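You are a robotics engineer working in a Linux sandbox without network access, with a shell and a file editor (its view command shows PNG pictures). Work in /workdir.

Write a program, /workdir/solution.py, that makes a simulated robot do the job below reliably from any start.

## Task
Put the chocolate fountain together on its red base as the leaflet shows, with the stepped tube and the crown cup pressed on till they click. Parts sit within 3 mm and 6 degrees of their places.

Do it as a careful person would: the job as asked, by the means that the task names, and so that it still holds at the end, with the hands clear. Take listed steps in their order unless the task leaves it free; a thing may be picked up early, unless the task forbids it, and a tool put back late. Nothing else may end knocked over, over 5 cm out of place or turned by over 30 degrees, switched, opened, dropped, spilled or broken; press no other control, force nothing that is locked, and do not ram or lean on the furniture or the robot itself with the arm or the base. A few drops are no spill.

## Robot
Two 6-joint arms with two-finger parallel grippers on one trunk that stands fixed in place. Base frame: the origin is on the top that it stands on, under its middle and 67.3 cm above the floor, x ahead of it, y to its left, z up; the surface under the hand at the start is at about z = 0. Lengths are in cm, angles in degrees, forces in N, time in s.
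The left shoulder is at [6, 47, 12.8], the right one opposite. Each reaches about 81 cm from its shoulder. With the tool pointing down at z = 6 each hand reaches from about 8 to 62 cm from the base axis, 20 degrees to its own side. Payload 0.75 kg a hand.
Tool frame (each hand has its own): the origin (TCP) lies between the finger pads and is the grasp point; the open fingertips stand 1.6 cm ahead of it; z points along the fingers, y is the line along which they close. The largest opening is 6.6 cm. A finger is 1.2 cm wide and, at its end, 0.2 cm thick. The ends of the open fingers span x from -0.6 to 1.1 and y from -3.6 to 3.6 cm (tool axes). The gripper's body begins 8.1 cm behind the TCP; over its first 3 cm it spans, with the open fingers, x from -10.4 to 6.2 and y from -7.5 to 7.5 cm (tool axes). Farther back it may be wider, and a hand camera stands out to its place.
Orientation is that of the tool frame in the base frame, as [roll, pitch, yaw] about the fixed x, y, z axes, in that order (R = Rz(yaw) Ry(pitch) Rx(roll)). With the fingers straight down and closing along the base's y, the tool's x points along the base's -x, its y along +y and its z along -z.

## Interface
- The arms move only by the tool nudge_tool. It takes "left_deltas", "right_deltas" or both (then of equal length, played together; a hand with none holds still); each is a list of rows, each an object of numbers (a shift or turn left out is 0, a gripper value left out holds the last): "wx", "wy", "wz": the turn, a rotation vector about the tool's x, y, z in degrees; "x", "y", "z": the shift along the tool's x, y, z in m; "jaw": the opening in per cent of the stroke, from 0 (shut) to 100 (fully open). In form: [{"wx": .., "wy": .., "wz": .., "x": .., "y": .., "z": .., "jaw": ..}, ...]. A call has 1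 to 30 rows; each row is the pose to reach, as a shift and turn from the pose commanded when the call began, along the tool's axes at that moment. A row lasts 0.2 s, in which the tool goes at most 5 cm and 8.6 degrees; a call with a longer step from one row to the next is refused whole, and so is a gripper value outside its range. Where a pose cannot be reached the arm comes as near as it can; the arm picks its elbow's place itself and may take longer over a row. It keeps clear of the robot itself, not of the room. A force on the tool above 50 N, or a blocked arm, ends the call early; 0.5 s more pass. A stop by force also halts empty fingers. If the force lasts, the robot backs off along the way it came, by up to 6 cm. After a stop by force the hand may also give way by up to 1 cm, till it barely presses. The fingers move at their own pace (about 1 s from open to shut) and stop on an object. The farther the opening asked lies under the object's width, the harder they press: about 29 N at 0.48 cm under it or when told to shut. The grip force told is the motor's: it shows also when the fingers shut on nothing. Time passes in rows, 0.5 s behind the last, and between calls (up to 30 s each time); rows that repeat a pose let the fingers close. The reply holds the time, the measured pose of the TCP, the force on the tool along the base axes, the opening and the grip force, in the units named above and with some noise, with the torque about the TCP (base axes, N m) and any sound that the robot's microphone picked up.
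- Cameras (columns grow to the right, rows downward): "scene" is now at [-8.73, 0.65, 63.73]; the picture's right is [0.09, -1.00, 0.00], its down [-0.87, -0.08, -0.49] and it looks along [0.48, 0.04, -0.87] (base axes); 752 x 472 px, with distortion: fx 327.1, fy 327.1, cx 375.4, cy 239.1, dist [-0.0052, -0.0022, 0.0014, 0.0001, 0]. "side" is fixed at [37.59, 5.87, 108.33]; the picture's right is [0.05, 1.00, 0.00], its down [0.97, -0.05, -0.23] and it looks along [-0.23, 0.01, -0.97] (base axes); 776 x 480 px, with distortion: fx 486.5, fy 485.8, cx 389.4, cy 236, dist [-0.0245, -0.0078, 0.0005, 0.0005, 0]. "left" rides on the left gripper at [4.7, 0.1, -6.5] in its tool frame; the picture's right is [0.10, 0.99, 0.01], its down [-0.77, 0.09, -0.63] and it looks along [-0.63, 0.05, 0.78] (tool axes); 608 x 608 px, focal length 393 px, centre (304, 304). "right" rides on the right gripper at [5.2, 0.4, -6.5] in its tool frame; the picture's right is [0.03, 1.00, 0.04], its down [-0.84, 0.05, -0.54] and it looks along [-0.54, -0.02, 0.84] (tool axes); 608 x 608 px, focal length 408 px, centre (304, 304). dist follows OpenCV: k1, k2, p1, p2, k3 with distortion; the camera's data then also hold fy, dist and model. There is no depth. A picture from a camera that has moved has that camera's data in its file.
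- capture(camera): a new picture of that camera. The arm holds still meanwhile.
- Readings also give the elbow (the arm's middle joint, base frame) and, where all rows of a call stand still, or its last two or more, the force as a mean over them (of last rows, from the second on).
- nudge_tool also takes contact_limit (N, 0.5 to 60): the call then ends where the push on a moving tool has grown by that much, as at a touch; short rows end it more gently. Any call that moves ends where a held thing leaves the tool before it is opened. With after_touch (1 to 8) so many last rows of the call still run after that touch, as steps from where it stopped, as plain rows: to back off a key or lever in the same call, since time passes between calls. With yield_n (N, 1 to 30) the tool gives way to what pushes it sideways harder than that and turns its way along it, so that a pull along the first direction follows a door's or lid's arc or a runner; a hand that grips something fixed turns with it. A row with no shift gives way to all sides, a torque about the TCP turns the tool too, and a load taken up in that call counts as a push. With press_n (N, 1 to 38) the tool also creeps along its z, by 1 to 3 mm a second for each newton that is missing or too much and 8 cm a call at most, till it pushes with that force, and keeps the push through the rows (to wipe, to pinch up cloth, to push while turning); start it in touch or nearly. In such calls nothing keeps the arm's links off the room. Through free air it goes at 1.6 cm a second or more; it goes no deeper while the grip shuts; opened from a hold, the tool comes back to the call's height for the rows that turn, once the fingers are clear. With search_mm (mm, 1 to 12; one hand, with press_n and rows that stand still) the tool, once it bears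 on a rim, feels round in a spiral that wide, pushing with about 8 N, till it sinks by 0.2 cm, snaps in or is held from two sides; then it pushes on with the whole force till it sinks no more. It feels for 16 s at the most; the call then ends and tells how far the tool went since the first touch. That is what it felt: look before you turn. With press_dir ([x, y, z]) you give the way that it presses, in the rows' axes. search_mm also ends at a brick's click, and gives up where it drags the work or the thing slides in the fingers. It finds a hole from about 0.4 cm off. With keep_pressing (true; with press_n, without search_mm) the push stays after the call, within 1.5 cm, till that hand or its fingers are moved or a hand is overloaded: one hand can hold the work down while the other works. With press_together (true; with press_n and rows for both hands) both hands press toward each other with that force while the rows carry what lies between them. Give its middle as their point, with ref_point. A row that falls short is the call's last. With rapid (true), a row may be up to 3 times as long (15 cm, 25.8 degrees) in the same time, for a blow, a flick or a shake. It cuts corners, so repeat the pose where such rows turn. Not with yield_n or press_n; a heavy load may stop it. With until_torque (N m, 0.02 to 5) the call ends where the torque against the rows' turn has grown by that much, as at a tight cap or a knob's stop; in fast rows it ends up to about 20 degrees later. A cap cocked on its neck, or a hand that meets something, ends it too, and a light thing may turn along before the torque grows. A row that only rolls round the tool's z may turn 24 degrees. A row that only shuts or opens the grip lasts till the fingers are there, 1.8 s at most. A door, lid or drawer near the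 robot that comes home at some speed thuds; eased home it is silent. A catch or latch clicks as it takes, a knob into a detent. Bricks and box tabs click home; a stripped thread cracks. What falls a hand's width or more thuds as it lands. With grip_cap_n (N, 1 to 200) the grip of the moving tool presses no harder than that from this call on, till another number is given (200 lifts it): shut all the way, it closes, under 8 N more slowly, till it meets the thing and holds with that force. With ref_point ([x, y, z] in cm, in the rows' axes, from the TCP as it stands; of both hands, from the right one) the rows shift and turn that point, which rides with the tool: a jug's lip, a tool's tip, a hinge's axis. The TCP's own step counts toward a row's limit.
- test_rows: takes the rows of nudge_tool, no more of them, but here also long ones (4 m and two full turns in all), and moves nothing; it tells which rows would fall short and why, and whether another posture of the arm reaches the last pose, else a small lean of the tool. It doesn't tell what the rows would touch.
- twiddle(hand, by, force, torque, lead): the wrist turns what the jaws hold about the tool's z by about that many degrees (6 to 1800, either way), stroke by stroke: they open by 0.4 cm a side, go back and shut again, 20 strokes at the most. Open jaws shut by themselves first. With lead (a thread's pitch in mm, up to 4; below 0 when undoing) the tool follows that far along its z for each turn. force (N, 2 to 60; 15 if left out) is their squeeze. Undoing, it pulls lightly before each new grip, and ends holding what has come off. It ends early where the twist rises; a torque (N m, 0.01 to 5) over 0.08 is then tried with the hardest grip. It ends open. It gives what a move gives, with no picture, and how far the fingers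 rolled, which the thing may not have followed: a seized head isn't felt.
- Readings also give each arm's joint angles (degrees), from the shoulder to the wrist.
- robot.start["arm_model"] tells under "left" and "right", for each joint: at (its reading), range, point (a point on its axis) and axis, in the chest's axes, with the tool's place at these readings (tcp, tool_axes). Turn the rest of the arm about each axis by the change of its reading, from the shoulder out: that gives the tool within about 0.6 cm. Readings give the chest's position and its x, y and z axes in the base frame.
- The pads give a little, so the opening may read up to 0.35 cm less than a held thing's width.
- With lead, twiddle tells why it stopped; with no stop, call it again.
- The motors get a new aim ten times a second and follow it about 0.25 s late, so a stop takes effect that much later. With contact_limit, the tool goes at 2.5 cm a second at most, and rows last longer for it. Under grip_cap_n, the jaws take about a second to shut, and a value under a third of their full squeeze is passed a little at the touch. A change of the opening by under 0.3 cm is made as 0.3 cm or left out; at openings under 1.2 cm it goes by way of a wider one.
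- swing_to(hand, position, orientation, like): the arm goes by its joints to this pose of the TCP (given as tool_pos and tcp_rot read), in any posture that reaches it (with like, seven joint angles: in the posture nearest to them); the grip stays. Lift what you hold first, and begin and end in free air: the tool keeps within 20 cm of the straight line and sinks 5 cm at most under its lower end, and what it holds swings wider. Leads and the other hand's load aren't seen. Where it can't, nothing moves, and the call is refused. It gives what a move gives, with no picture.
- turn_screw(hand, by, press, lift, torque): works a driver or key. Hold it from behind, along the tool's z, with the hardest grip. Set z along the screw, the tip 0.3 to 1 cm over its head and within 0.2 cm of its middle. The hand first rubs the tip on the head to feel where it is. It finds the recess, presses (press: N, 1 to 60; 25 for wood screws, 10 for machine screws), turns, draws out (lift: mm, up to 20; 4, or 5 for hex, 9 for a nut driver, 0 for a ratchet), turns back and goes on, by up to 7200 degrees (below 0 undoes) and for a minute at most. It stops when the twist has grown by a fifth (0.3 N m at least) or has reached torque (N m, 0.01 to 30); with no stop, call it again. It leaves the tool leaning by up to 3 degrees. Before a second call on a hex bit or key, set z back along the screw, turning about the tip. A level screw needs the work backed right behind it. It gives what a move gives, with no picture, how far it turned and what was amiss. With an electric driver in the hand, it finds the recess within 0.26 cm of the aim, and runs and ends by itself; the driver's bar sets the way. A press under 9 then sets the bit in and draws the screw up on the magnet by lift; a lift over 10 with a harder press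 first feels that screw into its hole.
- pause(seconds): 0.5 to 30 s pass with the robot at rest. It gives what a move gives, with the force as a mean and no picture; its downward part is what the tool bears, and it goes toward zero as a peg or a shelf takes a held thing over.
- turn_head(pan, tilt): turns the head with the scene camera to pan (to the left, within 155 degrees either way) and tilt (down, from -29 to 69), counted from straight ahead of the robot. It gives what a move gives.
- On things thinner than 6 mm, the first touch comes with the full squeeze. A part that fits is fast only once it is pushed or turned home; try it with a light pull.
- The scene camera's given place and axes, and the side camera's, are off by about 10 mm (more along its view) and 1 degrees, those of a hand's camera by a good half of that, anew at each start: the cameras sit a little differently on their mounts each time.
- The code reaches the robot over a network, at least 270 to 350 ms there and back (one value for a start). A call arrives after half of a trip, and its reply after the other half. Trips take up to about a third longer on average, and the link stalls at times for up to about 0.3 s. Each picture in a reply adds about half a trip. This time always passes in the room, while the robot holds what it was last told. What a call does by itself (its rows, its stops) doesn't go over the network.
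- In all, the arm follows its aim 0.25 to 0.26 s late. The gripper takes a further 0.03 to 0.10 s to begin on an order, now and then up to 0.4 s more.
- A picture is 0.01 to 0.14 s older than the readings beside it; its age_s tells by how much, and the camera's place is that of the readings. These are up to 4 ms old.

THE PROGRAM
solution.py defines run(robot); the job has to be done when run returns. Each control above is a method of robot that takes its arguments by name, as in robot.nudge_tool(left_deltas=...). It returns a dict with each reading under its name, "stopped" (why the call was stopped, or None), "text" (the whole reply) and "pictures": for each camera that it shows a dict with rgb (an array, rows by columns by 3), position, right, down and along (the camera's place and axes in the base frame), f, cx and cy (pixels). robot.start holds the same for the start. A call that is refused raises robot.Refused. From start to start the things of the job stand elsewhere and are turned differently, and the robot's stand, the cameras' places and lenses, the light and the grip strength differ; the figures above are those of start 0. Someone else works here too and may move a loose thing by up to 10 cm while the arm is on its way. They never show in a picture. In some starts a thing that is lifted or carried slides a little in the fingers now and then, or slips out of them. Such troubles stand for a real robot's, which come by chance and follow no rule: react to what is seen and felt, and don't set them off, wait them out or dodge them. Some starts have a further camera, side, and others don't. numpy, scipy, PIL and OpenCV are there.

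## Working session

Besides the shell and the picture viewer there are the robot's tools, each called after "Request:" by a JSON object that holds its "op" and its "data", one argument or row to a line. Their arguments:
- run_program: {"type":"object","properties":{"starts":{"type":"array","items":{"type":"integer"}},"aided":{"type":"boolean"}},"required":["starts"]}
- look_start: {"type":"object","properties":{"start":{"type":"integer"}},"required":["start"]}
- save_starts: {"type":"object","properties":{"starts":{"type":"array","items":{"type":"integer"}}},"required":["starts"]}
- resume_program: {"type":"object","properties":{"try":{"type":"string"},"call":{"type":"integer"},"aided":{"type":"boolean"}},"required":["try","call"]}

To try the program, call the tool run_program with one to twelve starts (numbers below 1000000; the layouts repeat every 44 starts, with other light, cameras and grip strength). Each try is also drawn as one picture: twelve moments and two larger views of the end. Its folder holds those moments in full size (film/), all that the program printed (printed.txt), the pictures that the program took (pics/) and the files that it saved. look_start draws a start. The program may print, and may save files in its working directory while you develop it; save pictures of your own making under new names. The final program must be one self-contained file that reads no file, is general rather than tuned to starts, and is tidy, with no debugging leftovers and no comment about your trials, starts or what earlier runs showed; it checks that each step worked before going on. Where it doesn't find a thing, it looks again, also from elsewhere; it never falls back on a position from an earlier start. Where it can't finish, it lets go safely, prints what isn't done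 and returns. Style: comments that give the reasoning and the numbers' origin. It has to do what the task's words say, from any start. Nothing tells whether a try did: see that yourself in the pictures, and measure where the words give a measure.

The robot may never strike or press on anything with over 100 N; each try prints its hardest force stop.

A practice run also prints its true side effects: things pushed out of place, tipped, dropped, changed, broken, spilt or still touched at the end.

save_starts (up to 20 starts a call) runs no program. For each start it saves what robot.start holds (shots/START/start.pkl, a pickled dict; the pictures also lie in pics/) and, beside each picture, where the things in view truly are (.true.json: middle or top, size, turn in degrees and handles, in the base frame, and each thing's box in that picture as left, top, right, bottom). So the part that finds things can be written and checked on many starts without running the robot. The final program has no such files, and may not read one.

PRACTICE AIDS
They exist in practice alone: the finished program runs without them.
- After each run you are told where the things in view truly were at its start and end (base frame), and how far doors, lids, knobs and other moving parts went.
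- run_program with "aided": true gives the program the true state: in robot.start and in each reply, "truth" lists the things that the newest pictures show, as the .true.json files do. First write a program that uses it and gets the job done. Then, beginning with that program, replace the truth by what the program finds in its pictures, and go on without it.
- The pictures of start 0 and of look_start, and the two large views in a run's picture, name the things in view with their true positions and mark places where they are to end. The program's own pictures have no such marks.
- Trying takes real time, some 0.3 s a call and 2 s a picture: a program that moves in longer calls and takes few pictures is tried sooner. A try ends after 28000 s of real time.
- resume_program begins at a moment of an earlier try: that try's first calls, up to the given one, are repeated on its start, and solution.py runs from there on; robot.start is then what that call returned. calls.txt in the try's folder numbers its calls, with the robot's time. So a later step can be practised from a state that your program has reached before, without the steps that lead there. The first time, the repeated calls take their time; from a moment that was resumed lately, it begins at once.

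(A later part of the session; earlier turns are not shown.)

```bash
cd /workdir && ls -la . src dev runs && cat src/a_head.py src/b_shapes.py
```

```text
.:
total 44
drwxr-xr-x  9 agent agent 4096 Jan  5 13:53 .
drwxr-xr-x 22 root  root  4096 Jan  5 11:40 ..
drwxr-xr-x  2 agent agent 4096 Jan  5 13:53 dev
drwxr-xr-x  2 agent agent 4096 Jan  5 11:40 pics
drwxr-xr-x  6 agent agent 4096 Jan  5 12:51 runs
drwxr-xr-x 62 agent agent 4096 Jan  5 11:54 shots
-rw-r--r--  1 agent agent 4242 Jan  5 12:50 solution.py
drwxr-xr-x  2 agent agent 4096 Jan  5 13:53 src
drwxr-xr-x  3 agent agent 4096 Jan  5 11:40 start0
drwxr-xr-x  2 agent agent 4096 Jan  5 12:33 v

dev:
total 156
drwxr-xr-x 2 agent agent  4096 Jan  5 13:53 .
drwxr-xr-x 9 agent agent  4096 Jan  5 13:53 ..
-rw-r--r-- 1 agent agent   490 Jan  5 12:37 common.py
-rw-r--r-- 1 agent agent  1073 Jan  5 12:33 crops.py
-rw-r--r-- 1 agent agent   505 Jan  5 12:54 err.py
-rw-r--r-- 1 agent agent  1693 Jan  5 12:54 err2.py
-rw-r--r-- 1 agent agent  2083 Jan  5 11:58 ex1.py
-rw-r--r-- 1 agent agent  1782 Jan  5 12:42 ex2.py
-rw-r--r-- 1 agent agent   607 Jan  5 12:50 ex3.py
-rw-r--r-- 1 agent agent  2101 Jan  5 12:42 exlib.py
-rw-r--r-- 1 agent agent  3431 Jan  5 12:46 fingers.py
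-rw-r--r-- 1 agent agent  1108 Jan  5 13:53 harness.py
-rw-r--r-- 1 agent agent  1534 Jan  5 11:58 kin.py
-rw-r--r-- 1 agent agent  1246 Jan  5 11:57 kin0.py
-rw-r--r-- 1 agent agent  1009 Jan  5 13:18 lag.py
-rw-r--r-- 1 agent agent   599 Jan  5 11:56 mont.py
-rw-r--r-- 1 agent agent 20281 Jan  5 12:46 mounts.pkl
-rw-r--r-- 1 agent agent 54882 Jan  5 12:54 poses.pkl
-rw-r--r-- 1 agent agent  7995 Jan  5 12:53 prof.py
-rw-r--r-- 1 agent agent   819 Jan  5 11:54 stats.py
-rw-r--r-- 1 agent agent  3956 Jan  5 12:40 vis0.py

runs:
total 24
drwxr-xr-x 6 agent agent 4096 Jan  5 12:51 .
drwxr-xr-x 9 agent agent 4096 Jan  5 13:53 ..
drwxr-xr-x 3 agent agent 4096 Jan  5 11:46 002_start1
drwxr-xr-x 4 agent agent 4096 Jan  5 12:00 005_start35
drwxr-xr-x 4 agent agent 4096 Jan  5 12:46 006_start35
drwxr-xr-x 4 agent agent 4096 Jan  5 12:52 007_start35

src:
total 52
drwxr-xr-x 2 agent agent  4096 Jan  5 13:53 .
drwxr-xr-x 9 agent agent  4096 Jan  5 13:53 ..
-rw-r--r-- 1 agent agent  5363 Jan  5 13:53 a_head.py
-rw-r--r-- 1 agent agent  6986 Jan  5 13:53 b_shapes.py
-rw-r--r-- 1 agent agent  4258 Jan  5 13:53 c_belief.py
-rw-r--r-- 1 agent agent 11436 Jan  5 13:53 d_vision.py
-rw-r--r-- 1 agent agent  7522 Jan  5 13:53 e_arm.py
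"""Puts the chocolate fountain together on its red base.

The parts fit with about half a millimetre of play, while the arms and cameras are read a centimetre and
some degrees wrong. So one Kalman filter holds all that is unknown (the faults of arms and cameras, the size
of the set, the place of each part), and every picture corrects it by matching the parts' outlines to its edges.
Each part is picked up, measured in the fingers, threaded down over the tower and checked where it sits.

Lengths are in cm, joint angles in degrees, small corrections in radians; poses are 4 x 4 matrices.
"""
import warnings

import cv2
import numpy as np
from numpy.linalg import inv, norm
from scipy import ndimage
from scipy.spatial.transform import Rotation

X, Y, Z = 0, 1, 2
UP = np.array([0.0, 0.0, 1.0])


class Trouble(Exception):
    """A step did not work out; the message tells what was seen or felt."""


# ---------------------------------------------------------------------------------------------- geometry

def shift(offset):
    offset = np.asarray(offset, float)
    pose = np.tile(np.eye(4), offset.shape[:-1] + (1, 1))
    pose[..., :3, 3] = offset
    return pose


def lift(height):
    return shift(np.multiply.outer(height, UP))


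def turn(axis, degrees):
    angle = np.radians(degrees)
    i, j = (axis + 1) % 3, (axis + 2) % 3
    pose = np.tile(np.eye(4), np.shape(angle) + (1, 1))
    pose[..., i, i] = pose[..., j, j] = np.cos(angle)
    pose[..., j, i] = np.sin(angle)
    pose[..., i, j] = -np.sin(angle)
    return pose


def rigid(six):
    """The pose for a shift (first three numbers) and a rotation vector (last three)."""
    pose = np.eye(4)
    pose[:3, :3] = cv2.Rodrigues(np.array(six[3:], float))[0]
    pose[:3, 3] = six[:3]
    return pose


def six_of(pose):
    return np.r_[pose[:3, 3], Rotation.from_matrix(pose[:3, :3]).as_rotvec()]


def apply(pose, points):
    """Points (n, 3) or one point, moved by a pose or by a stack of poses."""
    points = np.asarray(points, float)
    moved = np.atleast_2d(points) @ np.swapaxes(pose[..., :3, :3], -1, -2) + pose[..., None, :3, 3]
    return moved if points.ndim > 1 else moved[..., 0, :]


def lean(pose):
    """The angle between a pose's z and the vertical."""
    return np.degrees(np.arccos(np.clip(pose[..., 2, 2], -1, 1)))


def bearing(vector):
    return np.degrees(np.arctan2(vector[..., Y], vector[..., X]))


def ring(radius, height, count):
    angle = np.arange(count) * 2 * np.pi / count
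    return np.c_[radius * np.cos(angle), radius * np.sin(angle), np.full(count, height)]


# -------------------------------------------------------------------------------------------- kinematics

# From robot.start["arm_model"], with the upper arm upright and the forearm level: the shoulder's place, the
# way to the elbow, and the lengths from elbow to wrist and from wrist to TCP.
SHOULDER = {"left": np.array([6.0, 47.0, 12.8]), "right": np.array([6.0, -47.0, 12.8])}
UPPER_ARM = np.array([5.955, 0.0, 30.0])
FOREARM, HAND = 30.0, 19.97
JOINT_AXES = (Z, Y, Y, X, Y, X)
JOINT_LOW = np.array([-175.0, -104, -88, -175, -105, -175])
JOINT_HIGH = np.array([175.0, 70, 88, 175, 126, 175])
FLANGE = shift([HAND, 0, 0]) @ turn(Y, 90)
# The robot counts the elbow from 90 degrees, and the left arm's three rolling joints the other way round.
JOINT_ZERO = np.array([0.0, 0, 90, 0, 0, 0])
JOINT_SIGN = {"left": np.array([-1.0, 1, 1, -1, 1, -1]), "right": np.ones(6)}


def links(side, joints):
    """The pose of each link in the one before it."""
    none = np.zeros(3)
    offsets = (SHOULDER[side], none, UPPER_ARM, [FOREARM, 0, 0], none, none)
    return [shift(offset) @ turn(axis, joints[..., i]) for i, (offset, axis) in enumerate(zip(offsets, JOINT_AXES))]


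def skeleton(side, joints):
    """The elbow's place and the tool's pose, as the robot would read them."""
    waist, upper, fore, roll, bend, wrist = links(side, joints)
    elbow = waist @ upper @ fore
    return elbow[..., :3, 3], elbow @ roll @ bend @ wrist @ FLANGE


def forward(side, joints):
    return skeleton(side, joints)[1]


def inverse(side, tool, bend):
    """Joint angles for tool poses, with the wrist bent to the side `bend` (1 or -1); NaN beyond reach."""
    wrist = tool @ inv(FLANGE)
    span = wrist[..., :3, 3] - SHOULDER[side]
    reach, upper = norm(span, axis=-1), norm(UPPER_ARM)
    crook = np.arctan2(UPPER_ARM[X], UPPER_ARM[Z])
    with np.errstate(invalid="ignore"):
        at_shoulder = np.arccos((upper ** 2 + reach ** 2 - FOREARM ** 2) / (2 * upper * reach))
        at_elbow = np.arccos((upper ** 2 + FOREARM ** 2 - reach ** 2) / (2 * upper * FOREARM))
    waist = bearing(span)
    shoulder = np.degrees(np.arccos(span[..., Z] / reach) - at_shoulder - crook)
    elbow = np.degrees(np.pi / 2 - at_elbow + crook)
    rest = turn(Y, -shoulder - elbow) @ turn(Z, -waist) @ wrist
    roll = np.arctan2(bend * rest[..., 1, 0], -bend * rest[..., 2, 0])
    pitch = bend * np.arccos(np.clip(rest[..., 0, 0], -1, 1))
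    twist = np.arctan2(bend * rest[..., 0, 1], bend * rest[..., 0, 2])
    return np.stack([waist, shoulder, elbow, *np.degrees([roll, pitch, twist])], -1)


def leeway(joints):
    """Degrees left to the nearest end stop; negative where the posture is impossible."""
    return np.nan_to_num(np.minimum(joints - JOINT_LOW, JOINT_HIGH - joints).min(-1), nan=-99)


# ------------------------------------------------------------------------------------------------ shapes

class Lathe:
    """A solid of revolution. The profile runs up the outside and down the inside, in rows of radius, height
    and whether that corner shows as an edge."""

    def __init__(self, profile):
        profile = np.array(profile, float)
        self.start, self.sharp = profile[:, :2], profile[:, 2] > 0
        self.run = np.roll(self.start, -1, 0) - self.start
        self.radius, self.height = self.start.max(0)

    def lines(self, eye, step):
        """Points and tangents, about `step` apart, on the corners and on the outline as seen from `eye`."""
        points, tangents = [], []
        for (r, z), (dr, dz), sharp in zip(self.start, self.run, self.sharp):
            if sharp:
                circle = ring(r, z, int(np.clip(2 * np.pi * r / step, 12, 80)))
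                points.append(circle)
                tangents.append(circle[:, [Y, X, Z]] * [-1 / r, 1 / r, 0])
            if dz > 0.05:
                # A cone's outline lies where its tangent plane passes through the eye.
                cosine = (r + (eye[Z] - z) * dr / dz) / max(norm(eye[:2]), 1e-6)
                if abs(cosine) < 0.95:
                    length = np.hypot(dr, dz)
                    count = int(np.clip(length / step, 1, 30))
                    for angle in np.arctan2(eye[Y], eye[X]) + np.arccos(cosine) * np.array([1, -1]):
                        out = np.array([np.cos(angle), np.sin(angle), 0])
                        along = dr * out + dz * UP
                        points.append(r * out + z * UP + np.outer((np.arange(count) + 0.5) / count, along))
                        tangents.append(np.tile(along / length, (count, 1)))
        return np.vstack(points), np.vstack(tangents)

    def hides(self, eye, points):
        """Which points have this solid between themselves and the eye."""
        ray = eye - points
        length = norm(ray, axis=1, keepdims=True)
        ray = ray / length
        (r, z), (dr, dz) = self.start.T, self.run.T
        r = r - 0.004 * np.sign(dz)  # a hair thinner, so that an outline does not hide itself
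        dz = np.where(abs(dz) < 1e-4, 1e-4, dz)
        r_here, r_rate = r + dr / dz * (points[:, 2:] - z), dr / dz * ray[:, 2:]
        a = (ray[:, :2] ** 2).sum(1, keepdims=True) - r_rate ** 2
        b = (ray[:, :2] * points[:, :2]).sum(1, keepdims=True) - r_here * r_rate
        c = (points[:, :2] ** 2).sum(1, keepdims=True) - r_here ** 2
        square = b * b - a * c
        hidden = np.zeros(len(points), bool)
        for sign in (1, -1):
            far = (sign * np.sqrt(np.maximum(square, 0)) - b) / (a + 1e-12)
            share = (points[:, 2:] + far * ray[:, 2:] - z) / dz
            hidden |= ((square > 0) & (far > 0.06) & (far < length) & (share >= 0) & (share <= 1)).any(1)
        return hidden


class Screw(Lathe):
    """A lathe with a right-handed flight round it."""

    def __init__(self, profile, radius, foot, top, turns):
        super().__init__(profile)
        self.radius = radius
        share = np.linspace(0, 1, 20 * turns)
        angle = 2 * np.pi * turns * share
        self.flight = np.c_[radius * np.cos(angle), radius * np.sin(angle), foot + (top - foot) * share]

    def lines(self, eye, step):
        points, tangents = super().lines(eye, step)
        along = np.gradient(self.flight, axis=0)
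        return np.vstack([points, self.flight]), np.vstack([tangents, along / norm(along, axis=1, keepdims=True)])


def tier(radius, height, knee, bore):
    """The three tiers share one make: a two-sloped skirt under a collar 1.28 high and 0.39 thick."""
    return Lathe([(radius, 0, 1), (*knee, 0), (bore + 0.39, height - 1.28, 1), (bore + 0.39, height, 1),
                  (bore, height, 1), (bore, height - 1.54, 1), (knee[0] - 0.2, knee[1] - 0.2, 0), (radius - 0.3, 0, 0)])


BASE, BASIN, AUGER, WIDE, LARGE = "base", "basin", "auger", "wide tube", "large tier"
STEPPED, MIDDLE, SMALL, CROWN, GUIDE = "stepped tube", "middle tier", "small tier", "crown cup", "auger guide"

# The product's proportions, measured in close-up pictures. A set is made to one factor in width and one in
# height, both about 0.93, which the filter finds.
SHAPES = {
    BASE: Lathe([(7.6, 0, 0), (7.6, 0.9, 0), (8.2, 0.9, 1), (7.45, 6.2, 0), (7.37, 6.35, 1), (1.19, 6.77, 1),
                 (1.19, 8.09, 0), (0.95, 8.4, 1), (0.38, 8.4, 0), (0.38, 10.1, 0), (0, 10.1, 0), (0, 0, 0)]),
    BASIN: Lathe([(6.0, 0, 1), (8.6, 2.99, 1), (8.6, 4.6, 1), (8.27, 4.6, 1), (8.27, 3.17, 1), (5.88, 0.28, 1),
                  (1.52, 0.28, 1), (1.52, 1.6, 1), (1.23, 1.6, 1), (1.23, 0, 1)]),
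    AUGER: Screw([(1.05, 0, 1), (1.05, 2.2, 1), (0.39, 2.2, 0), (0.39, 15.8, 0), (0.39, 18.5, 0), (0.22, 18.8, 1),
                  (0, 18.8, 0), (0, 0, 0)], radius=1.13, foot=2.4, top=15.7, turns=7),
    WIDE: Lathe([(2.7, 0, 1), (2.7, 0.4, 1), (1.95, 0.6, 1), (1.95, 6.4, 0), (2.4, 7.0, 1), (1.95, 7.0, 1),
                 (1.95, 9.2, 1), (1.72, 9.2, 1), (1.72, 8.0, 0), (1.58, 8.0, 0), (1.58, 0, 0)]),
    LARGE: tier(5.8, 3.8, (4.52, 1.87), 2.04),
    STEPPED: Lathe([(1.48, 0, 1), (1.63, 0.25, 0), (1.63, 1.0, 0), (2.02, 1.0, 1), (2.02, 3.2, 1), (1.82, 3.2, 0),
                    (1.82, 7.0, 1), (1.63, 7.0, 0), (1.63, 10.0, 0), (1.53, 10.2, 1), (1.3, 10.2, 1), (1.3, 0, 0)]),
    MIDDLE: tier(4.7, 3.5, (3.67, 1.62), 1.85),
    SMALL: tier(3.7, 3.2, (3.05, 1.47), 1.66),
    CROWN: Lathe([(2.0, 0, 1), (2.0, 0.93, 0), (2.6, 1.79, 0), (2.6, 2.8, 1), (2.27, 2.8, 1), (2.27, 2.0, 0),
                  (1.8, 1.2, 0), (1.3, 1.2, 1), (1.3, 1.0, 1), (1.65, 1.0, 0), (1.65, 0, 0)]),
    GUIDE: Lathe([(0.86, 0, 1), (0.86, 2.57, 0), (1.06, 2.77, 0), (1.06, 4.0, 0), (0.93, 4.2, 1), (0, 4.2, 0),
                  (0, 0, 0)]),
}

# The edges of the finger at +y that its camera sees, in tool axes, with y counted from half the opening: from
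# its back to the tip, across the tip, and back along the inner face.
FINGER_EDGE = np.array([[1.612, 1.91, -2.5], [0.791, 0.043, 1.663], [-0.208, 0, 1.57], [-2.158, 0.524, -4.0]])


def box(low, high):
    return np.array([[x, y, z] for x in (low[X], high[X]) for y in (low[Y], high[Y]) for z in (low[Z], high[Z])], float)


def on_both_fingers(points, opening):
    points = np.asarray(points) + [0, opening / 2, 0]
    return [points, points * [1, -1, 1]]


def hand_blocks(opening):
    """Convex pieces that cover a hand, in tool axes: the two fingers' blades and roots, then its body."""
    blade = np.vstack([FINGER_EDGE, [[-0.2, 0.2, 1.6], [-1.7, 1.9, -2.5], [1.7, 0.4, -2.5]]])
    root = np.vstack([box([-1.7, 0.4, -2.5], [1.6, 1.9, -2.5]), box([-2.6, 0.55, -5.5], [2.6, 2.7, -4.2])])
    body = [box([-2.3, -7.5, -9.5], [2.3, 7.5, -5.5]), box([-3, -3.5, -22], [3, 3.5, -9]),
            box([-10.4, -2.4, -13], [-2, 2.4, -8]), box([2, -0.9, -8], [6.2, 0.9, -6])]
    return on_both_fingers(blade, opening) + on_both_fingers(root, opening), body
```

```bash
cd /workdir && cat src/c_belief.py src/d_vision.py
```

```text
# ------------------------------------------------------------------------------------------------ belief

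class Belief:
    """Mean and covariance of all unknowns. A pose is described by a chain: a list of fixed matrices and of
    slices of six unknowns, each of which stands for a small shift and turn at that place of the chain."""

    def __init__(self):
        self.mean, self.cov = np.zeros(0), np.zeros((0, 0))
        self.size = self.add([0.06, 0.05])
        self.mean[self.size] = 0.93
        self.table = self.add([0, 0, 0.7, 0, 0, 0])

    def add(self, spread):
        block = slice(len(self.mean), len(self.mean) + len(spread))
        self.mean, self.cov = np.pad(self.mean, (0, len(spread))), np.pad(self.cov, (0, len(spread)))
        self.loosen(block, spread)
        return block

    def loosen(self, block, spread):
        self.cov[block, block] += np.diag(np.square(spread))

    def renew(self, block, spread, keep=0.0):
        """Forgets a block, all but the share `keep`."""
        self.mean[block] *= keep
        self.cov[block, :] *= keep
        self.cov[:, block] *= keep
        self.loosen(block, np.multiply(spread, np.sqrt(1 - keep ** 2)))

    def pose(self, chain, mean=None):
        return self.trace(chain, self.mean if mean is None else mean)[0]

    @staticmethod
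    def trace(chain, mean):
        """A chain's pose, and its frame at each of its blocks."""
        pose, stops = np.eye(4), []
        for item in chain:
            if isinstance(item, slice):
                pose = pose @ rigid(mean[item])
                stops.append((item, pose))
            else:
                pose = pose @ item
        return pose, stops

    def relative(self, chain, viewer, mean):
        """The pose of `chain` in the frame of `viewer`, and how the unknowns shift it, turn it (both in its own
        axes) and size it: a matrix of eight rows."""
        (pose, stops), (origin, viewer_stops) = self.trace(chain, mean), self.trace(viewer, mean)
        slopes, back = np.zeros((8, len(mean))), inv(pose)
        for sign, group in ((1, stops), (-1, viewer_stops)):
            for block, frame in group:
                local = back @ frame
                axes, (x, y, z) = local[:3, :3], local[:3, 3]
                slopes[:3, block] += sign * np.hstack([axes, np.array([[0, -z, y], [z, 0, -x], [-y, x, 0]]) @ axes])
                slopes[3:6, block.start + 3:block.stop] += sign * axes
        slopes[6:, self.size] = np.eye(2)
        return inv(origin) @ pose, slopes

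    def stretch(self, mean=None):
        width, height = (self.mean if mean is None else mean)[self.size]
        return np.diag([width, width, height, 1.0])

    def corrected(self, slopes, weight, pull):
        """Mean and covariance after a measurement, given as information (weight, pull) on slopes @ change."""
        cross = self.cov @ slopes.T
        gain = cross @ inv(np.eye(len(pull)) + weight @ slopes @ cross)
        cov = self.cov - gain @ weight @ cross.T
        return self.mean + gain @ pull, (cov + cov.T) / 2


class Part:
    """A piece of the fountain: on the table, in a hand or on the tower."""

    def __init__(self, name, belief):
        self.name, self.shape, self.belief = name, SHAPES[name], belief
        self.block = belief.add(np.zeros(6))
        self.support = self.anchor = self.tail = None

    def put(self, support, anchor, spread, tail=np.eye(4)):
        """Takes the part to be at anchor @ tail on its support (a part, an arm, or None for the table), give or
        take `spread` in the anchor's axes."""
        self.support, self.anchor, self.tail = support, anchor, tail
        self.belief.renew(self.block, spread)

    def forget(self):
        self.support = self.anchor = None

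    @property
    def known(self):
        return self.anchor is not None

    def chain(self):
        return (self.support.chain() if self.support else [self.belief.table]) + [self.anchor, self.block, self.tail]

    @property
    def pose(self):
        return self.belief.pose(self.chain())

    @property
    def radius(self):
        return self.shape.radius * self.belief.stretch()[X, X]

    @property
    def height(self):
        return self.shape.height * self.belief.stretch()[Z, Z]


# ------------------------------------------------------------------------------------------------ vision

EDGE_NOISE = 0.7  # pixels by which one edge point strays
EDGE_COUNT = 30  # the points of one outline share their errors, so they count as this many at most
MATCH = 0.42  # share of an outline that has to lie on edges; chance on clutter gives up to about 0.3


def blur(image, sigma):
    return cv2.GaussianBlur(image, (0, 0), sigma)


class View:
    """A picture, the chain of its camera, and maps of its edges."""

    def __init__(self, picture, chain):
        self.rgb, self.chain = picture["rgb"].astype(np.float32), chain
        self.focal = np.array([picture["f"], picture.get("fy", picture["f"])])
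        self.centre = np.array([picture["cx"], picture["cy"]]) - 0.5
        self.dist = picture.get("dist")
        self.clear = np.zeros(self.rgb.shape[:2], np.uint8)
        self.clear[4:-4, 4:-4] = 1
        # Contrast is counted relative to brightness, and against a floor that rises with the picture's grain.
        smooth = blur(self.rgb, 0.8)
        level = blur(self.rgb, 2.0) + 25
        dx, dy = (cv2.Sobel(smooth, -1, *order) / (8 * level) for order in ((1, 0), (0, 1)))
        xx, yy, xy = (blur(product.mean(2), 0.6) for product in (dx * dx, dy * dy, dx * dy))
        slope = np.sqrt(xx + yy)
        self.floor = 0.005 + np.percentile(slope[::4, ::4], 30)
        ridge = np.maximum(slope - 0.8 * blur(slope, 2.5), 0) ** 2
        strength = ridge / (ridge + (0.5 * self.floor) ** 2)
        # An edge's direction is kept as a complex number of twice its angle, which is blind to its sign.
        self.field = strength * (xx - yy + 2j * xy) / (xx + yy + 1e-9)
        self.soft_field = blur(self.field.real, 0.9) + 1j * blur(self.field.imag, 0.9)

    def pixels(self, points):
        """Projects points that are given in the camera's frame."""
        flat = points[..., :2] / np.maximum(points[..., 2:], 0.3)
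        if self.dist is not None:
            k1, k2, p1, p2, k3 = self.dist
            r2 = np.minimum((flat * flat).sum(-1, keepdims=True), 3)
            flat = flat * (1 + r2 * (k1 + r2 * (k2 + r2 * k3)) + 2 * (flat @ [p2, p1])[..., None]) + r2 * [p2, p1]
        return flat * self.focal + self.centre

    def project(self, solid, points, tangents):
        """Pixels and unit normals of a shape's edge points; `solid` leads from the shape to the camera."""
        pixels = self.pixels(apply(solid, points))
        along = self.pixels(apply(solid, points + 0.01 * tangents)) - pixels
        return pixels, along[..., ::-1] * [1, -1] / (norm(along, axis=-1, keepdims=True) + 1e-12)

    @staticmethod
    def at(image, pixels):
        column = np.clip(pixels[..., 0] + 0.5, 0, image.shape[1] - 1).astype(int)
        row = np.clip(pixels[..., 1] + 0.5, 0, image.shape[0] - 1).astype(int)
        return image[row, column]

    def agreement(self, field, pixels, normals):
        """Near 1 on an edge that runs the expected way, and 0 on average elsewhere."""
        return (self.at(field, pixels) * ((normals[..., 0] - 1j * normals[..., 1]) ** 2).astype(np.complex64)).real

    def cover(self, corners):
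        """Marks as hidden what lies behind a convex block, given in the camera's frame."""
        if corners[:, Z].max() > 1:
            hull = cv2.convexHull(np.clip(self.pixels(corners), -5000, 5000).astype(np.int32))
            cv2.fillConvexPoly(self.clear, hull, 0)
            cv2.polylines(self.clear, [hull], True, 0, 7)

    def offsets(self, pixels, normals, slack):
        """For each point, the way along its normal to the edge within about `slack` pixels, and a weight."""
        steps = np.arange(-2 * round(3 * slack + 3), 2 * round(3 * slack + 3) + 1) / 2
        sideways = np.arange(-2, 3)[:, None, None] * (normals[:, ::-1] * [1, -1])[:, None, None]
        grid = pixels[:, None, None] + steps[:, None] * normals[:, None, None] + sideways
        cut = cv2.remap(self.rgb, grid.reshape(len(pixels), -1, 2).astype(np.float32), None, cv2.INTER_LINEAR,
                        borderMode=cv2.BORDER_REPLICATE).reshape(len(pixels), 5, -1, 3).mean(1)
        change = ndimage.gaussian_filter1d(cut, 1.3, 1, order=1) / (cut.mean(1, keepdims=True) + 25)
        slope = 2 * np.sqrt((change ** 2).mean(2))
        ridge = np.maximum(slope - 0.6 * ndimage.gaussian_filter1d(slope, 5, 1), 0)[:, 1:-1] ** 2
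        before, here, after = slope[:, :-2], slope[:, 1:-1], slope[:, 2:]
        peak = (here > before) & (here >= after)
        place = steps[1:-1] + peak * 0.25 * (before - after) / np.minimum(before - 2 * here + after, -1e-9)
        vote = peak * ridge / (ridge + self.floor ** 2) * np.exp(-0.5 * (place / slack) ** 2)
        total = vote.sum(1)
        return (vote * place).sum(1) / (total + 1e-9), total / (total + 0.25)

    def motion(self, pose, stretch, points):
        """How edge points move in the picture as their shape is shifted, turned and sized: (n, 2, 8)."""
        local = points * np.diag(stretch)[:3]
        nudges = [*np.eye(3), *(np.cross(axis, local) for axis in np.eye(3)), points * [1, 1, 0], points * UP]
        pixels = self.pixels(apply(pose, local))
        return np.stack([self.pixels(apply(pose, local + 1e-4 * nudge)) - pixels for nudge in nudges], -1) / 1e-4


def camera_pose(picture):
    pose = shift(picture["position"])
    pose[:3, :3] = Rotation.from_matrix(np.c_[picture["right"], picture["down"], picture["along"]]).as_matrix()
    return pose


def best_guess(view, pixels, normals, motion, cov):
    """The change within `cov` that lays most of an outline on edges, found by narrowing random trials."""
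    values, vectors = np.linalg.eigh(cov)
    root = vectors * np.sqrt(np.maximum(values, 0))
    every = max(1, len(pixels) // 90)
    pixels, normals, motion = pixels[::every], normals[::every], motion[::every]
    _, reach, modes = np.linalg.svd((motion @ root).reshape(-1, len(cov)) / np.sqrt(len(pixels)), full_matrices=False)
    if reach[0] < 0.6:
        return np.zeros(len(cov))
    modes, reach = root @ modes[reach > 0.3].T, reach[reach > 0.3]
    effect = (motion @ modes).reshape(-1, len(reach)).T.astype(np.float32)
    dice = np.random.default_rng(0)
    trials = 1.2 * dice.standard_normal((int(np.clip(300 * reach[0], 500, 5000)), len(reach)))
    for step in (4, 3, 2, 1.4, 1, 0.6, 0):
        moved = pixels.astype(np.float32) + (trials.astype(np.float32) @ effect).reshape(len(trials), -1, 2)
        score = view.agreement(view.soft_field, moved, normals).mean(1) - 0.006 * (trials ** 2).sum(1)
        best = trials[np.argsort(-score)[:20]]
        scatter = dice.standard_normal((480, len(reach))) * np.minimum(step / reach, 0.2 * step)
        trials = np.vstack([best, np.tile(best, (24, 1)) + scatter])
    return modes @ trials[0]


class Fit:
    """A part's outline matched to one picture. `score` is the share of it that lies on edges (None if too little
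    of it is in sight); `accept` passes what the match tells on to the belief."""

    def __init__(self, view, part, others):
        self.view, self.part, self.others, self.belief = view, part, others, part.belief
        self.mean, self.cov, self.score = self.belief.mean, self.belief.cov, None
        if not self.draw():
            return
        cross = self.cov @ self.slopes.T
        prior = self.slopes @ cross
        guess = best_guess(view, self.pixels, self.normals, self.motion, prior)
        self.mean = self.mean + cross @ np.linalg.lstsq(prior, guess, rcond=1e-10)[0]
        for slack in (1.5, 1.2, 1.0, 0.8, 0.8, 0.8):
            if not self.draw(anew=slack > 1):
                return
            self.refine(slack)
        self.draw(anew=False)
        self.score = float(view.agreement(view.field, self.pixels, self.normals).mean())

    def draw(self, anew=True):
        belief, view, shape = self.belief, self.view, self.part.shape
        pose, self.slopes = belief.relative(self.part.chain(), view.chain, self.mean)
        stretch = belief.stretch(self.mean)
        if anew:
            eye = inv(pose @ stretch)[:3, 3]
            points, tangents = shape.lines(eye, 4 * norm(eye - UP * shape.height / 2) / view.focal[0])
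            in_camera = apply(pose @ stretch, points)
            shown = (in_camera[:, Z] > 2) & (view.at(view.clear, view.pixels(in_camera)) > 0)
            facing = ~shape.hides(eye, points)
            shown &= facing
            camera = belief.pose(view.chain, self.mean)
            for other in self.others:
                into = inv(belief.pose(other.chain(), self.mean) @ stretch) @ camera
                shown[shown] = ~other.shape.hides(into[:3, 3], apply(into, in_camera[shown]))
            if shown.sum() < max(14, 0.25 * facing.sum()):
                return False
            self.points, self.tangents = points[shown], tangents[shown]
        self.pixels, self.normals = view.project(pose @ stretch, self.points, self.tangents)
        self.motion = view.motion(pose, stretch, self.points)
        return True

    def refine(self, slack):
        offset, trust = self.view.offsets(self.pixels, self.normals, slack)
        rows = np.einsum("nij,ni->nj", self.motion, self.normals)
        weighted = rows.T * trust * min(1, EDGE_COUNT / max(trust.sum(), 1)) / EDGE_NOISE ** 2
        so_far = rows @ self.slopes @ (self.mean - self.belief.mean)
        self.mean, self.cov = self.belief.corrected(self.slopes, weighted @ rows, weighted @ (offset + so_far))

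    @property
    def good(self):
        return self.score is not None and self.score > MATCH

    def accept(self):
        self.belief.mean, self.belief.cov = self.mean, self.cov


def true_mount(view, mount, opening):
    """Where a hand's camera really sits, from the outline of its fingers; also how well that outline matched."""
    points, tangents = [], []
    for corners in on_both_fingers(FINGER_EDGE, opening):
        for first, last, count in zip(corners, corners[1:], (24, 10, 30)):
            points.append(np.linspace(first, last, count + 2)[1:-1])
            tangents.append(np.tile(last - first, (count, 1)))
    points, tangents = np.vstack(points), np.vstack(tangents)
    spread = np.array([0.45, 0.45, 0.7, 0.007, 0.007, 0.007])  # the stated error of a hand camera's data
    # The fingers are nearly black, so a first, coarse match goes to the outline of all that is dark.
    bright = blur(view.rgb.max(2), 1.2)
    dark = cv2.morphologyEx(np.uint8(bright < 0.42 * np.percentile(bright, 70)), cv2.MORPH_OPEN, np.ones((5, 5)))
    stencil = View({"rgb": blur(np.dstack([200.0 * dark] * 3), 1), "f": view.focal[0], "cx": view.centre[0] + 0.5,
                    "cy": view.centre[1] + 0.5}, None)
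    fault = np.zeros(6)
    for slack in (25, 18, 12, 8, 5, 3, 2, 1.5, 1, 0.8, 0.8, 0.8):
        pixels, normals = view.project(inv(mount @ rigid(fault)), points, tangents)
        offset, trust = (stencil if slack > 2 else view).offsets(pixels, normals, slack)
        inside = view.at(stencil.clear, pixels)
        moved = [view.pixels(apply(inv(mount @ rigid(fault + 1e-5 * axis)), points)) for axis in np.eye(6)]
        rows = ((np.array(moved) - pixels) * normals).sum(-1) / 1e-5
        weighted = rows * trust * inside / min(slack, 5) ** 2
        fault += np.linalg.solve(weighted @ rows.T + np.diag(spread ** -2), weighted @ offset - fault / spread ** 2)
    return mount @ rigid(fault), (trust * inside).sum() / inside.sum()
```

```bash
cd /workdir && cat src/e_arm.py dev/harness.py dev/common.py dev/mont.py
```

```text
# -------------------------------------------------------------------------------------------------- arms

STROKE = 6.65  # opening at 100 per cent
SLOP = [0.03] * 3 + [0.0012] * 3  # what the faults of the links leave unexplained at the tool


class Arm:
    """One arm: where its tool truly is, and moves that allow for the friction in its joints."""

    def __init__(self, robot, side, belief, readings):
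        self.robot, self.side, self.belief, self.readings = robot, side, belief, readings
        # The arm's foot stands some millimetres off; each joint's zero is off, the wrist's by degrees.
        self.faults = []
        for axis, zero in zip(JOINT_AXES, (0.7, 0.5, 0.6, 2.0, 2.0, 2.0)):
            spread = np.array([0.05] * 3 + [0.001] * 3 if self.faults else [0.35, 0.35, 0.15, 0.003, 0.003, 0])
            spread[3 + axis] = np.radians(zero)
            self.faults.append(belief.add(spread))
        self.slop = belief.add(SLOP)
        self.mount_fault = belief.add([0.02] * 3 + [0.002] * 3)
        self.joints = self.read_joints()
        self.mount = inv(forward(side, self.joints)) @ camera_pose(readings["pictures"][side])
        self.aim = self.joints.copy()
        self.stick = np.zeros(6)  # where each joint's aim lies in its band of friction, from -1 to 1
        self.held = None

    def read(self, name):
        return np.array(self.readings[f"{self.side}_{name}"], float)

    @property
    def opening(self):
        return float(self.read("opening"))

    def read_joints(self):
        """The joint angles, worked out from the tool's pose, which is read more finely than they are."""
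        rough = (np.delete(self.read("joint angles"), 2) - JOINT_ZERO) * JOINT_SIGN[self.side]
        tool = shift(self.read("tool_pos"))
        tool[:3, :3] = Rotation.from_euler("xyz", self.read("tcp_rot"), degrees=True).as_matrix()
        fine = inverse(self.side, tool, np.copysign(1, rough[4]))
        return fine if abs(fine - rough).max() < 2 else rough

    def chain(self, joints=None):
        parts = links(self.side, self.joints if joints is None else joints)
        return [item for pair in zip(parts, self.faults) for item in pair] + [FLANGE, self.slop]

    def camera_chain(self):
        return self.chain() + [self.mount_fault, self.mount]

    @property
    def pose(self):
        return self.belief.pose(self.chain())

    def solve(self, tool, near):
        """Joint angles like `near` that truly bring the tool to a pose."""
        joints = near
        for _ in range(4):
            fault = inv(self.belief.pose(self.chain(joints))) @ forward(self.side, joints)
            joints = inverse(self.side, tool @ fault, np.copysign(1, near[4]))
            if np.isnan(joints).any():
                break
        if leeway(joints) < 0.5:
            raise Trouble(f"the {self.side} arm does not reach there")
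        return joints

    def friction(self, joints):
        """How far each joint sags from its aim, and how far the aim has to lead for it to move. Both were
        measured in slow steps up and down; the shoulder's grow with the torque that it bears."""
        elbow, tool = skeleton(self.side, np.r_[0, joints[1:]])
        out = np.array([elbow[X], (tool @ inv(FLANGE))[X, 3], tool[X, 3]]) - SHOULDER[self.side][X]
        torque = out @ [0.117, 0.112, 0.039]
        return (np.array([0, 0.08 + 0.113 * torque, 0.48, 0, 0.12, 0]),
                np.array([0.11, 0.3 + 0.055 * abs(torque), 0.45, 0.2, 0.28, 0.2]))

    def note(self, reply):
        self.readings.update(reply)
        before, self.joints = self.joints, self.read_joints()
        self.belief.renew(self.slop, SLOP, keep=np.exp(-norm(self.joints - before) / 60))
        if reply["stopped"]:
            self.aim, self.stick = self.joints.copy(), np.zeros(6)
            raise Trouble(f"the {self.side} arm was stopped: {reply['stopped']}")

    def swing(self, joints):
        tool = forward(self.side, joints)
        with warnings.catch_warnings():
            warnings.simplefilter("ignore")  # a level tool has no unique roll and yaw; any pair will do
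            angles = Rotation.from_matrix(tool[:3, :3]).as_euler("xyz", degrees=True)
        like = np.insert(joints * JOINT_SIGN[self.side] + JOINT_ZERO, 2, 0)
        try:
            reply = self.robot.swing_to(hand=self.side, position=tool[:3, 3].tolist(), orientation=angles.tolist(),
                                        like=like.tolist())
        except self.robot.Refused as refusal:
            raise Trouble(f"the {self.side} arm refused a move: {refusal}") from None
        self.stick, self.aim = np.clip(joints - self.aim, -1, 1), joints.copy()
        self.note(reply)

    def send(self, aims, opening=None, **options):
        """Plays a list of joint aims as rows."""
        for first in range(0, len(aims), 30):
            batch, rows = aims[first:first + 30], []
            for aim in batch:
                step = six_of(inv(forward(self.side, self.aim)) @ forward(self.side, aim))
                values = np.r_[step[:3] / 100, np.degrees(step[3:])].tolist()
                rows.append(dict(zip(("x", "y", "z", "wx", "wy", "wz"), values)))
                if opening is not None:
                    rows[-1]["jaw"] = float(np.clip(100 * opening / STROKE, 0, 100))
            try:
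                reply = self.robot.nudge_tool(**{f"{self.side}_deltas": rows}, **options)
            except self.robot.Refused as refusal:
                raise Trouble(f"the {self.side} arm refused a move: {refusal}") from None
            self.aim = batch[-1].copy()
            self.note(reply)

    def set_jaws(self, opening, **options):
        self.send([self.aim], opening, **options)

    def follow(self, path):
        """Leads the joints through a list of angles. Each aim runs ahead by the joint's friction; on a change of
        direction only most of the band is crossed, since falling short is mended more easily than overshooting."""
        sag, band = self.friction(self.joints)
        lead = self.aim - self.joints + sag - 0.8 * self.stick * band
        start, last, stick, aims = self.joints, self.joints, self.stick, []
        for joints in path:
            stick = np.where(abs(joints - last) > 0.04, np.sign(joints - last), stick)
            sag, band = self.friction(joints)
            aims.append(joints + lead - sag + 0.8 * stick * band)
            last = joints
        pushed = np.clip(self.stick + (aims[-1] - self.aim) / (0.8 * band), -1, 1)
        self.send(aims)
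        self.stick = np.where(abs(self.joints - start) > 0.04, stick, pushed)

    def line(self, tool, pace):
        """Joint angles along the straight way to a pose, `pace` cm (or 2 * pace degrees) apart."""
        start = self.pose
        way = six_of(inv(start) @ tool)
        count = int(max(norm(way[:3]), np.degrees(norm(way[3:])) / 2) / pace) + 1
        path = [self.joints]
        for share in np.arange(1, count + 1) / count:
            path.append(self.solve(start @ rigid(way * share), path[-1]))
        return path[1:]

    def glide(self, tool, pace=2.0):
        self.follow(self.line(tool, pace))

    def settle(self, tool, within, point=np.zeros(3), tries=10):
        """Corrects until a point of the tool is `within` its place sideways, and within twice that in height."""
        for _ in range(tries):
            miss = apply(self.pose, point) - apply(tool, point)
            if norm(miss * [1, 1, 0.5]) < within:
                break
            self.glide(tool, 0.8)




# ---- development harness: records every call for offline replay
import pickle as _pk, time as _tm, traceback as _tb
class _Rec:
    def __init__(s,robot):
        s._r=robot;s.start=robot.start;s.Refused=robot.Refused;s.calls=[('start',{},s._slim(robot.start))];s.truth={t['name']:t for t in robot.start.get('truth',[])}
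    def _slim(s,r):
        r=dict(r)
        if 'pictures' in r: r['pictures']={c:{**p,'rgb':(p['rgb'].shape,int(p['rgb'].astype(np.int64).sum()))} for c,p in r['pictures'].items()}
        return r
    def __getattr__(s,n):
        def f(**k):
            try: r=getattr(s._r,n)(**k)
            except s.Refused as e:
                s.calls.append((n,k,str(e)));raise
            s.truth.update({t['name']:t for t in r.get('truth') or []})
            s.calls.append((n,k,s._slim(r)));return r
        return f
_run=run
def run(robot):
    rec=_Rec(robot);t=_tm.time();c=_tm.process_time()
    try: _run(rec)
    except Exception: _tb.print_exc()
    finally:
        _pk.dump(rec.calls,open('calls.pkl','wb'));print('real',round(_tm.time()-t),'cpu',round(_tm.process_time()-c))
import json,glob,pickle,numpy as np
np.set_printoptions(precision=3,suppress=True,linewidth=200)
PARTS=['fountain base','steel basin','auger','wide tower tube','large tier','stepped tower tube','middle tier','small tier','crown cup','auger guide']
def truth(s):
    th={}
    for f in glob.glob(f'/workdir/shots/{s}/pics/*.true.json'):
        for t in json.load(open(f))['things']: th[t['name']]=t
    return th
def start(s): return pickle.load(open(f'/workdir/shots/{s}/start.pkl','rb'))
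import sys,cv2,numpy as np
out=sys.argv[1];cols=int(sys.argv[2]);sc=float(sys.argv[3]);fs=sys.argv[4:]
ims=[cv2.imread(f) for f in fs]
ims=[cv2.resize(i,None,fx=sc,fy=sc,interpolation=cv2.INTER_AREA if sc<1 else cv2.INTER_CUBIC) for i in ims]
h=max(i.shape[0] for i in ims);w=max(i.shape[1] for i in ims)
rows=(len(ims)+cols-1)//cols
M=np.zeros((rows*h,cols*w,3),np.uint8)
for k,(i,f) in enumerate(zip(ims,fs)):
    r,c=divmod(k,cols);M[r*h:r*h+i.shape[0],c*w:c*w+i.shape[1]]=i
    cv2.putText(M,'/'.join(f.split('/')[-3:]).replace('/pics',''),(c*w+3,r*h+12),0,0.4,(0,255,255),1)
cv2.imwrite(out,M)
```

```bash
cd /workdir && ls start0/pics runs/007_start35 runs/007_start35/pics | head -80; cat dev/exlib.py; cat dev/ex3.py
```

```text
runs/007_start35:
calls.txt
film
film.png
log.pkl
pics
printed.txt
solution.py

runs/007_start35/pics:
000_left.json
000_left.png
000_right.json
000_right.png
000_scene.json
000_scene.png
000_side.json
000_side.png
003_right.json
003_right.png
006_right.json
006_right.png
008_right.json
008_right.png
010_right.json
010_right.png
012_right.json
012_right.png
015_right.json
015_right.png
017_right.json
017_right.png
019_right.json
019_right.png
022_right.json
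022_right.png
024_right.json
024_right.png
026_right.json
026_right.png
028_right.json
028_right.png
031_right.json
031_right.png
033_right.json
033_right.png
035_right.json
035_right.png
038_right.json
038_right.png
040_right.json
040_right.png
042_right.json
042_right.png
045_right.json
045_right.png
047_right.json
047_right.png
049_right.json
049_right.png
052_right.json
052_right.png
054_right.json
054_right.png
056_right.json
056_right.png
059_right.json
059_right.png
061_right.json
061_right.png
063_right.json
063_right.png
066_right.json
066_right.png
068_right.json
068_right.png
070_right.json
070_right.png
073_right.json
073_right.png
import pickle,time
def hom(p,R):
    T=np.eye(4);T[:3,:3]=R;T[:3,3]=p;return T
class Ex:
    def __init__(s,robot):
        s.robot=robot;s.r=robot.start;s.cmd={};s.log=[];s.pics=[];s.tag=''
        s.T={t['name']:t for t in robot.start['truth']}
    def q(s,h): q=s.r[h+'_joint angles'];return np.array(q[:2]+q[3:])
    def note(s,h,r): s.r=r;s.log.append((s.tag,h,s.cmd[h].copy(),{k:v for k,v in r.items() if k not in('pictures',)}));return r
    def swingq(s,h,q):
        p,R=fk(h,q)
        try: r=s.robot.swing_to(hand=h,position=p.tolist(),orientation=Rot.from_matrix(R).as_euler('xyz',degrees=True).tolist(),like=[float(v) for v in [q[0],q[1],0,*q[2:]]])
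        except s.robot.Refused as e:
            print('refused',h,p,e);return False
        s.cmd[h]=np.array(q,float);s.note(h,r);return True
    def sol(s,h,p,R):
        qs=ik(h,np.array(p,float),R)
        if not qs: print('no ik',h,p);return None
        return min(qs,key=lambda q:abs(q-s.q(h)).sum())
    def swing(s,h,p,R):
        q=s.sol(h,p,R);return q is not None and s.swingq(h,q)
    def rows(s,h,qs,jaw=None,**kw):
        A=np.linalg.inv(hom(*fk(h,s.cmd[h])));rows=[]
        for q in qs:
            D=A@hom(*fk(h,q));row=dict(zip(('x','y','z','wx','wy','wz'),np.r_[D[:3,3]/100,Rot.from_matrix(D[:3,:3]).as_rotvec(degrees=True)].tolist()))
            if jaw is not None: row['jaw']=jaw
            rows.append(row)
        r=s.robot.nudge_tool(**{h+'_deltas':rows},**kw);s.cmd[h]=np.array(qs[-1]);return s.note(h,r)
    def line(s,h,d,n,**kw):
        p,R=fk(h,s.cmd[h]);return s.rows(h,[s.sol(h,p+np.array(d)*(i+1)/n,R) for i in range(n)],**kw)
    def cap(s,c):
        r=s.robot.capture(camera=c);s.pics.append((s.tag,c,r['pictures'][c],{k:v for k,v in s.r.items() if k!='pictures'},r['truth'],dict(s.cmd)))
        s.T.update({t['name']:t for t in r['truth']});return r
    def look(s,h,t,az,el,d,flip=False):
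        R=pose(az,el,flip);p=np.array(t)-R@(np.array([5,0,-6.5])+np.array([-.64,0,.768])*d)
        if s.swing(h,p,R): return s.cap(h)
    def save(s): pickle.dump((s.log,s.pics,s.T),open('log.pkl','wb'))
def run(robot):
    E=Ex(robot);rng=np.random.default_rng(0);h='right'
    E.swing('left',[30,60,25],pose(0,90))
    q0=np.array([62,-8,110,0,55,0.]);E.tag='stair';E.swingq(h,q0);E.cap(h)
    for k in [1,2,3,6,5,4,3,2,1,-2,-1,0,1,2]:
        E.rows(h,[q0+.3*k]);E.cap(h)
    E.tag='rand'
    for i in range(8):
        q=q0+rng.choice([-1,1],6)*rng.uniform(1,3,6);c=E.cmd[h]
        E.rows(h,[c+(q-c)*u for u in(.25,.5,.75,1)]);E.cap(h)
    E.tag='far'
    for i in range(20):
        E.look(h,[rng.uniform(25,35),rng.uniform(-5,5),3],rng.uniform(10,125),rng.uniform(65,95),rng.uniform(36,42))
    E.save()
```

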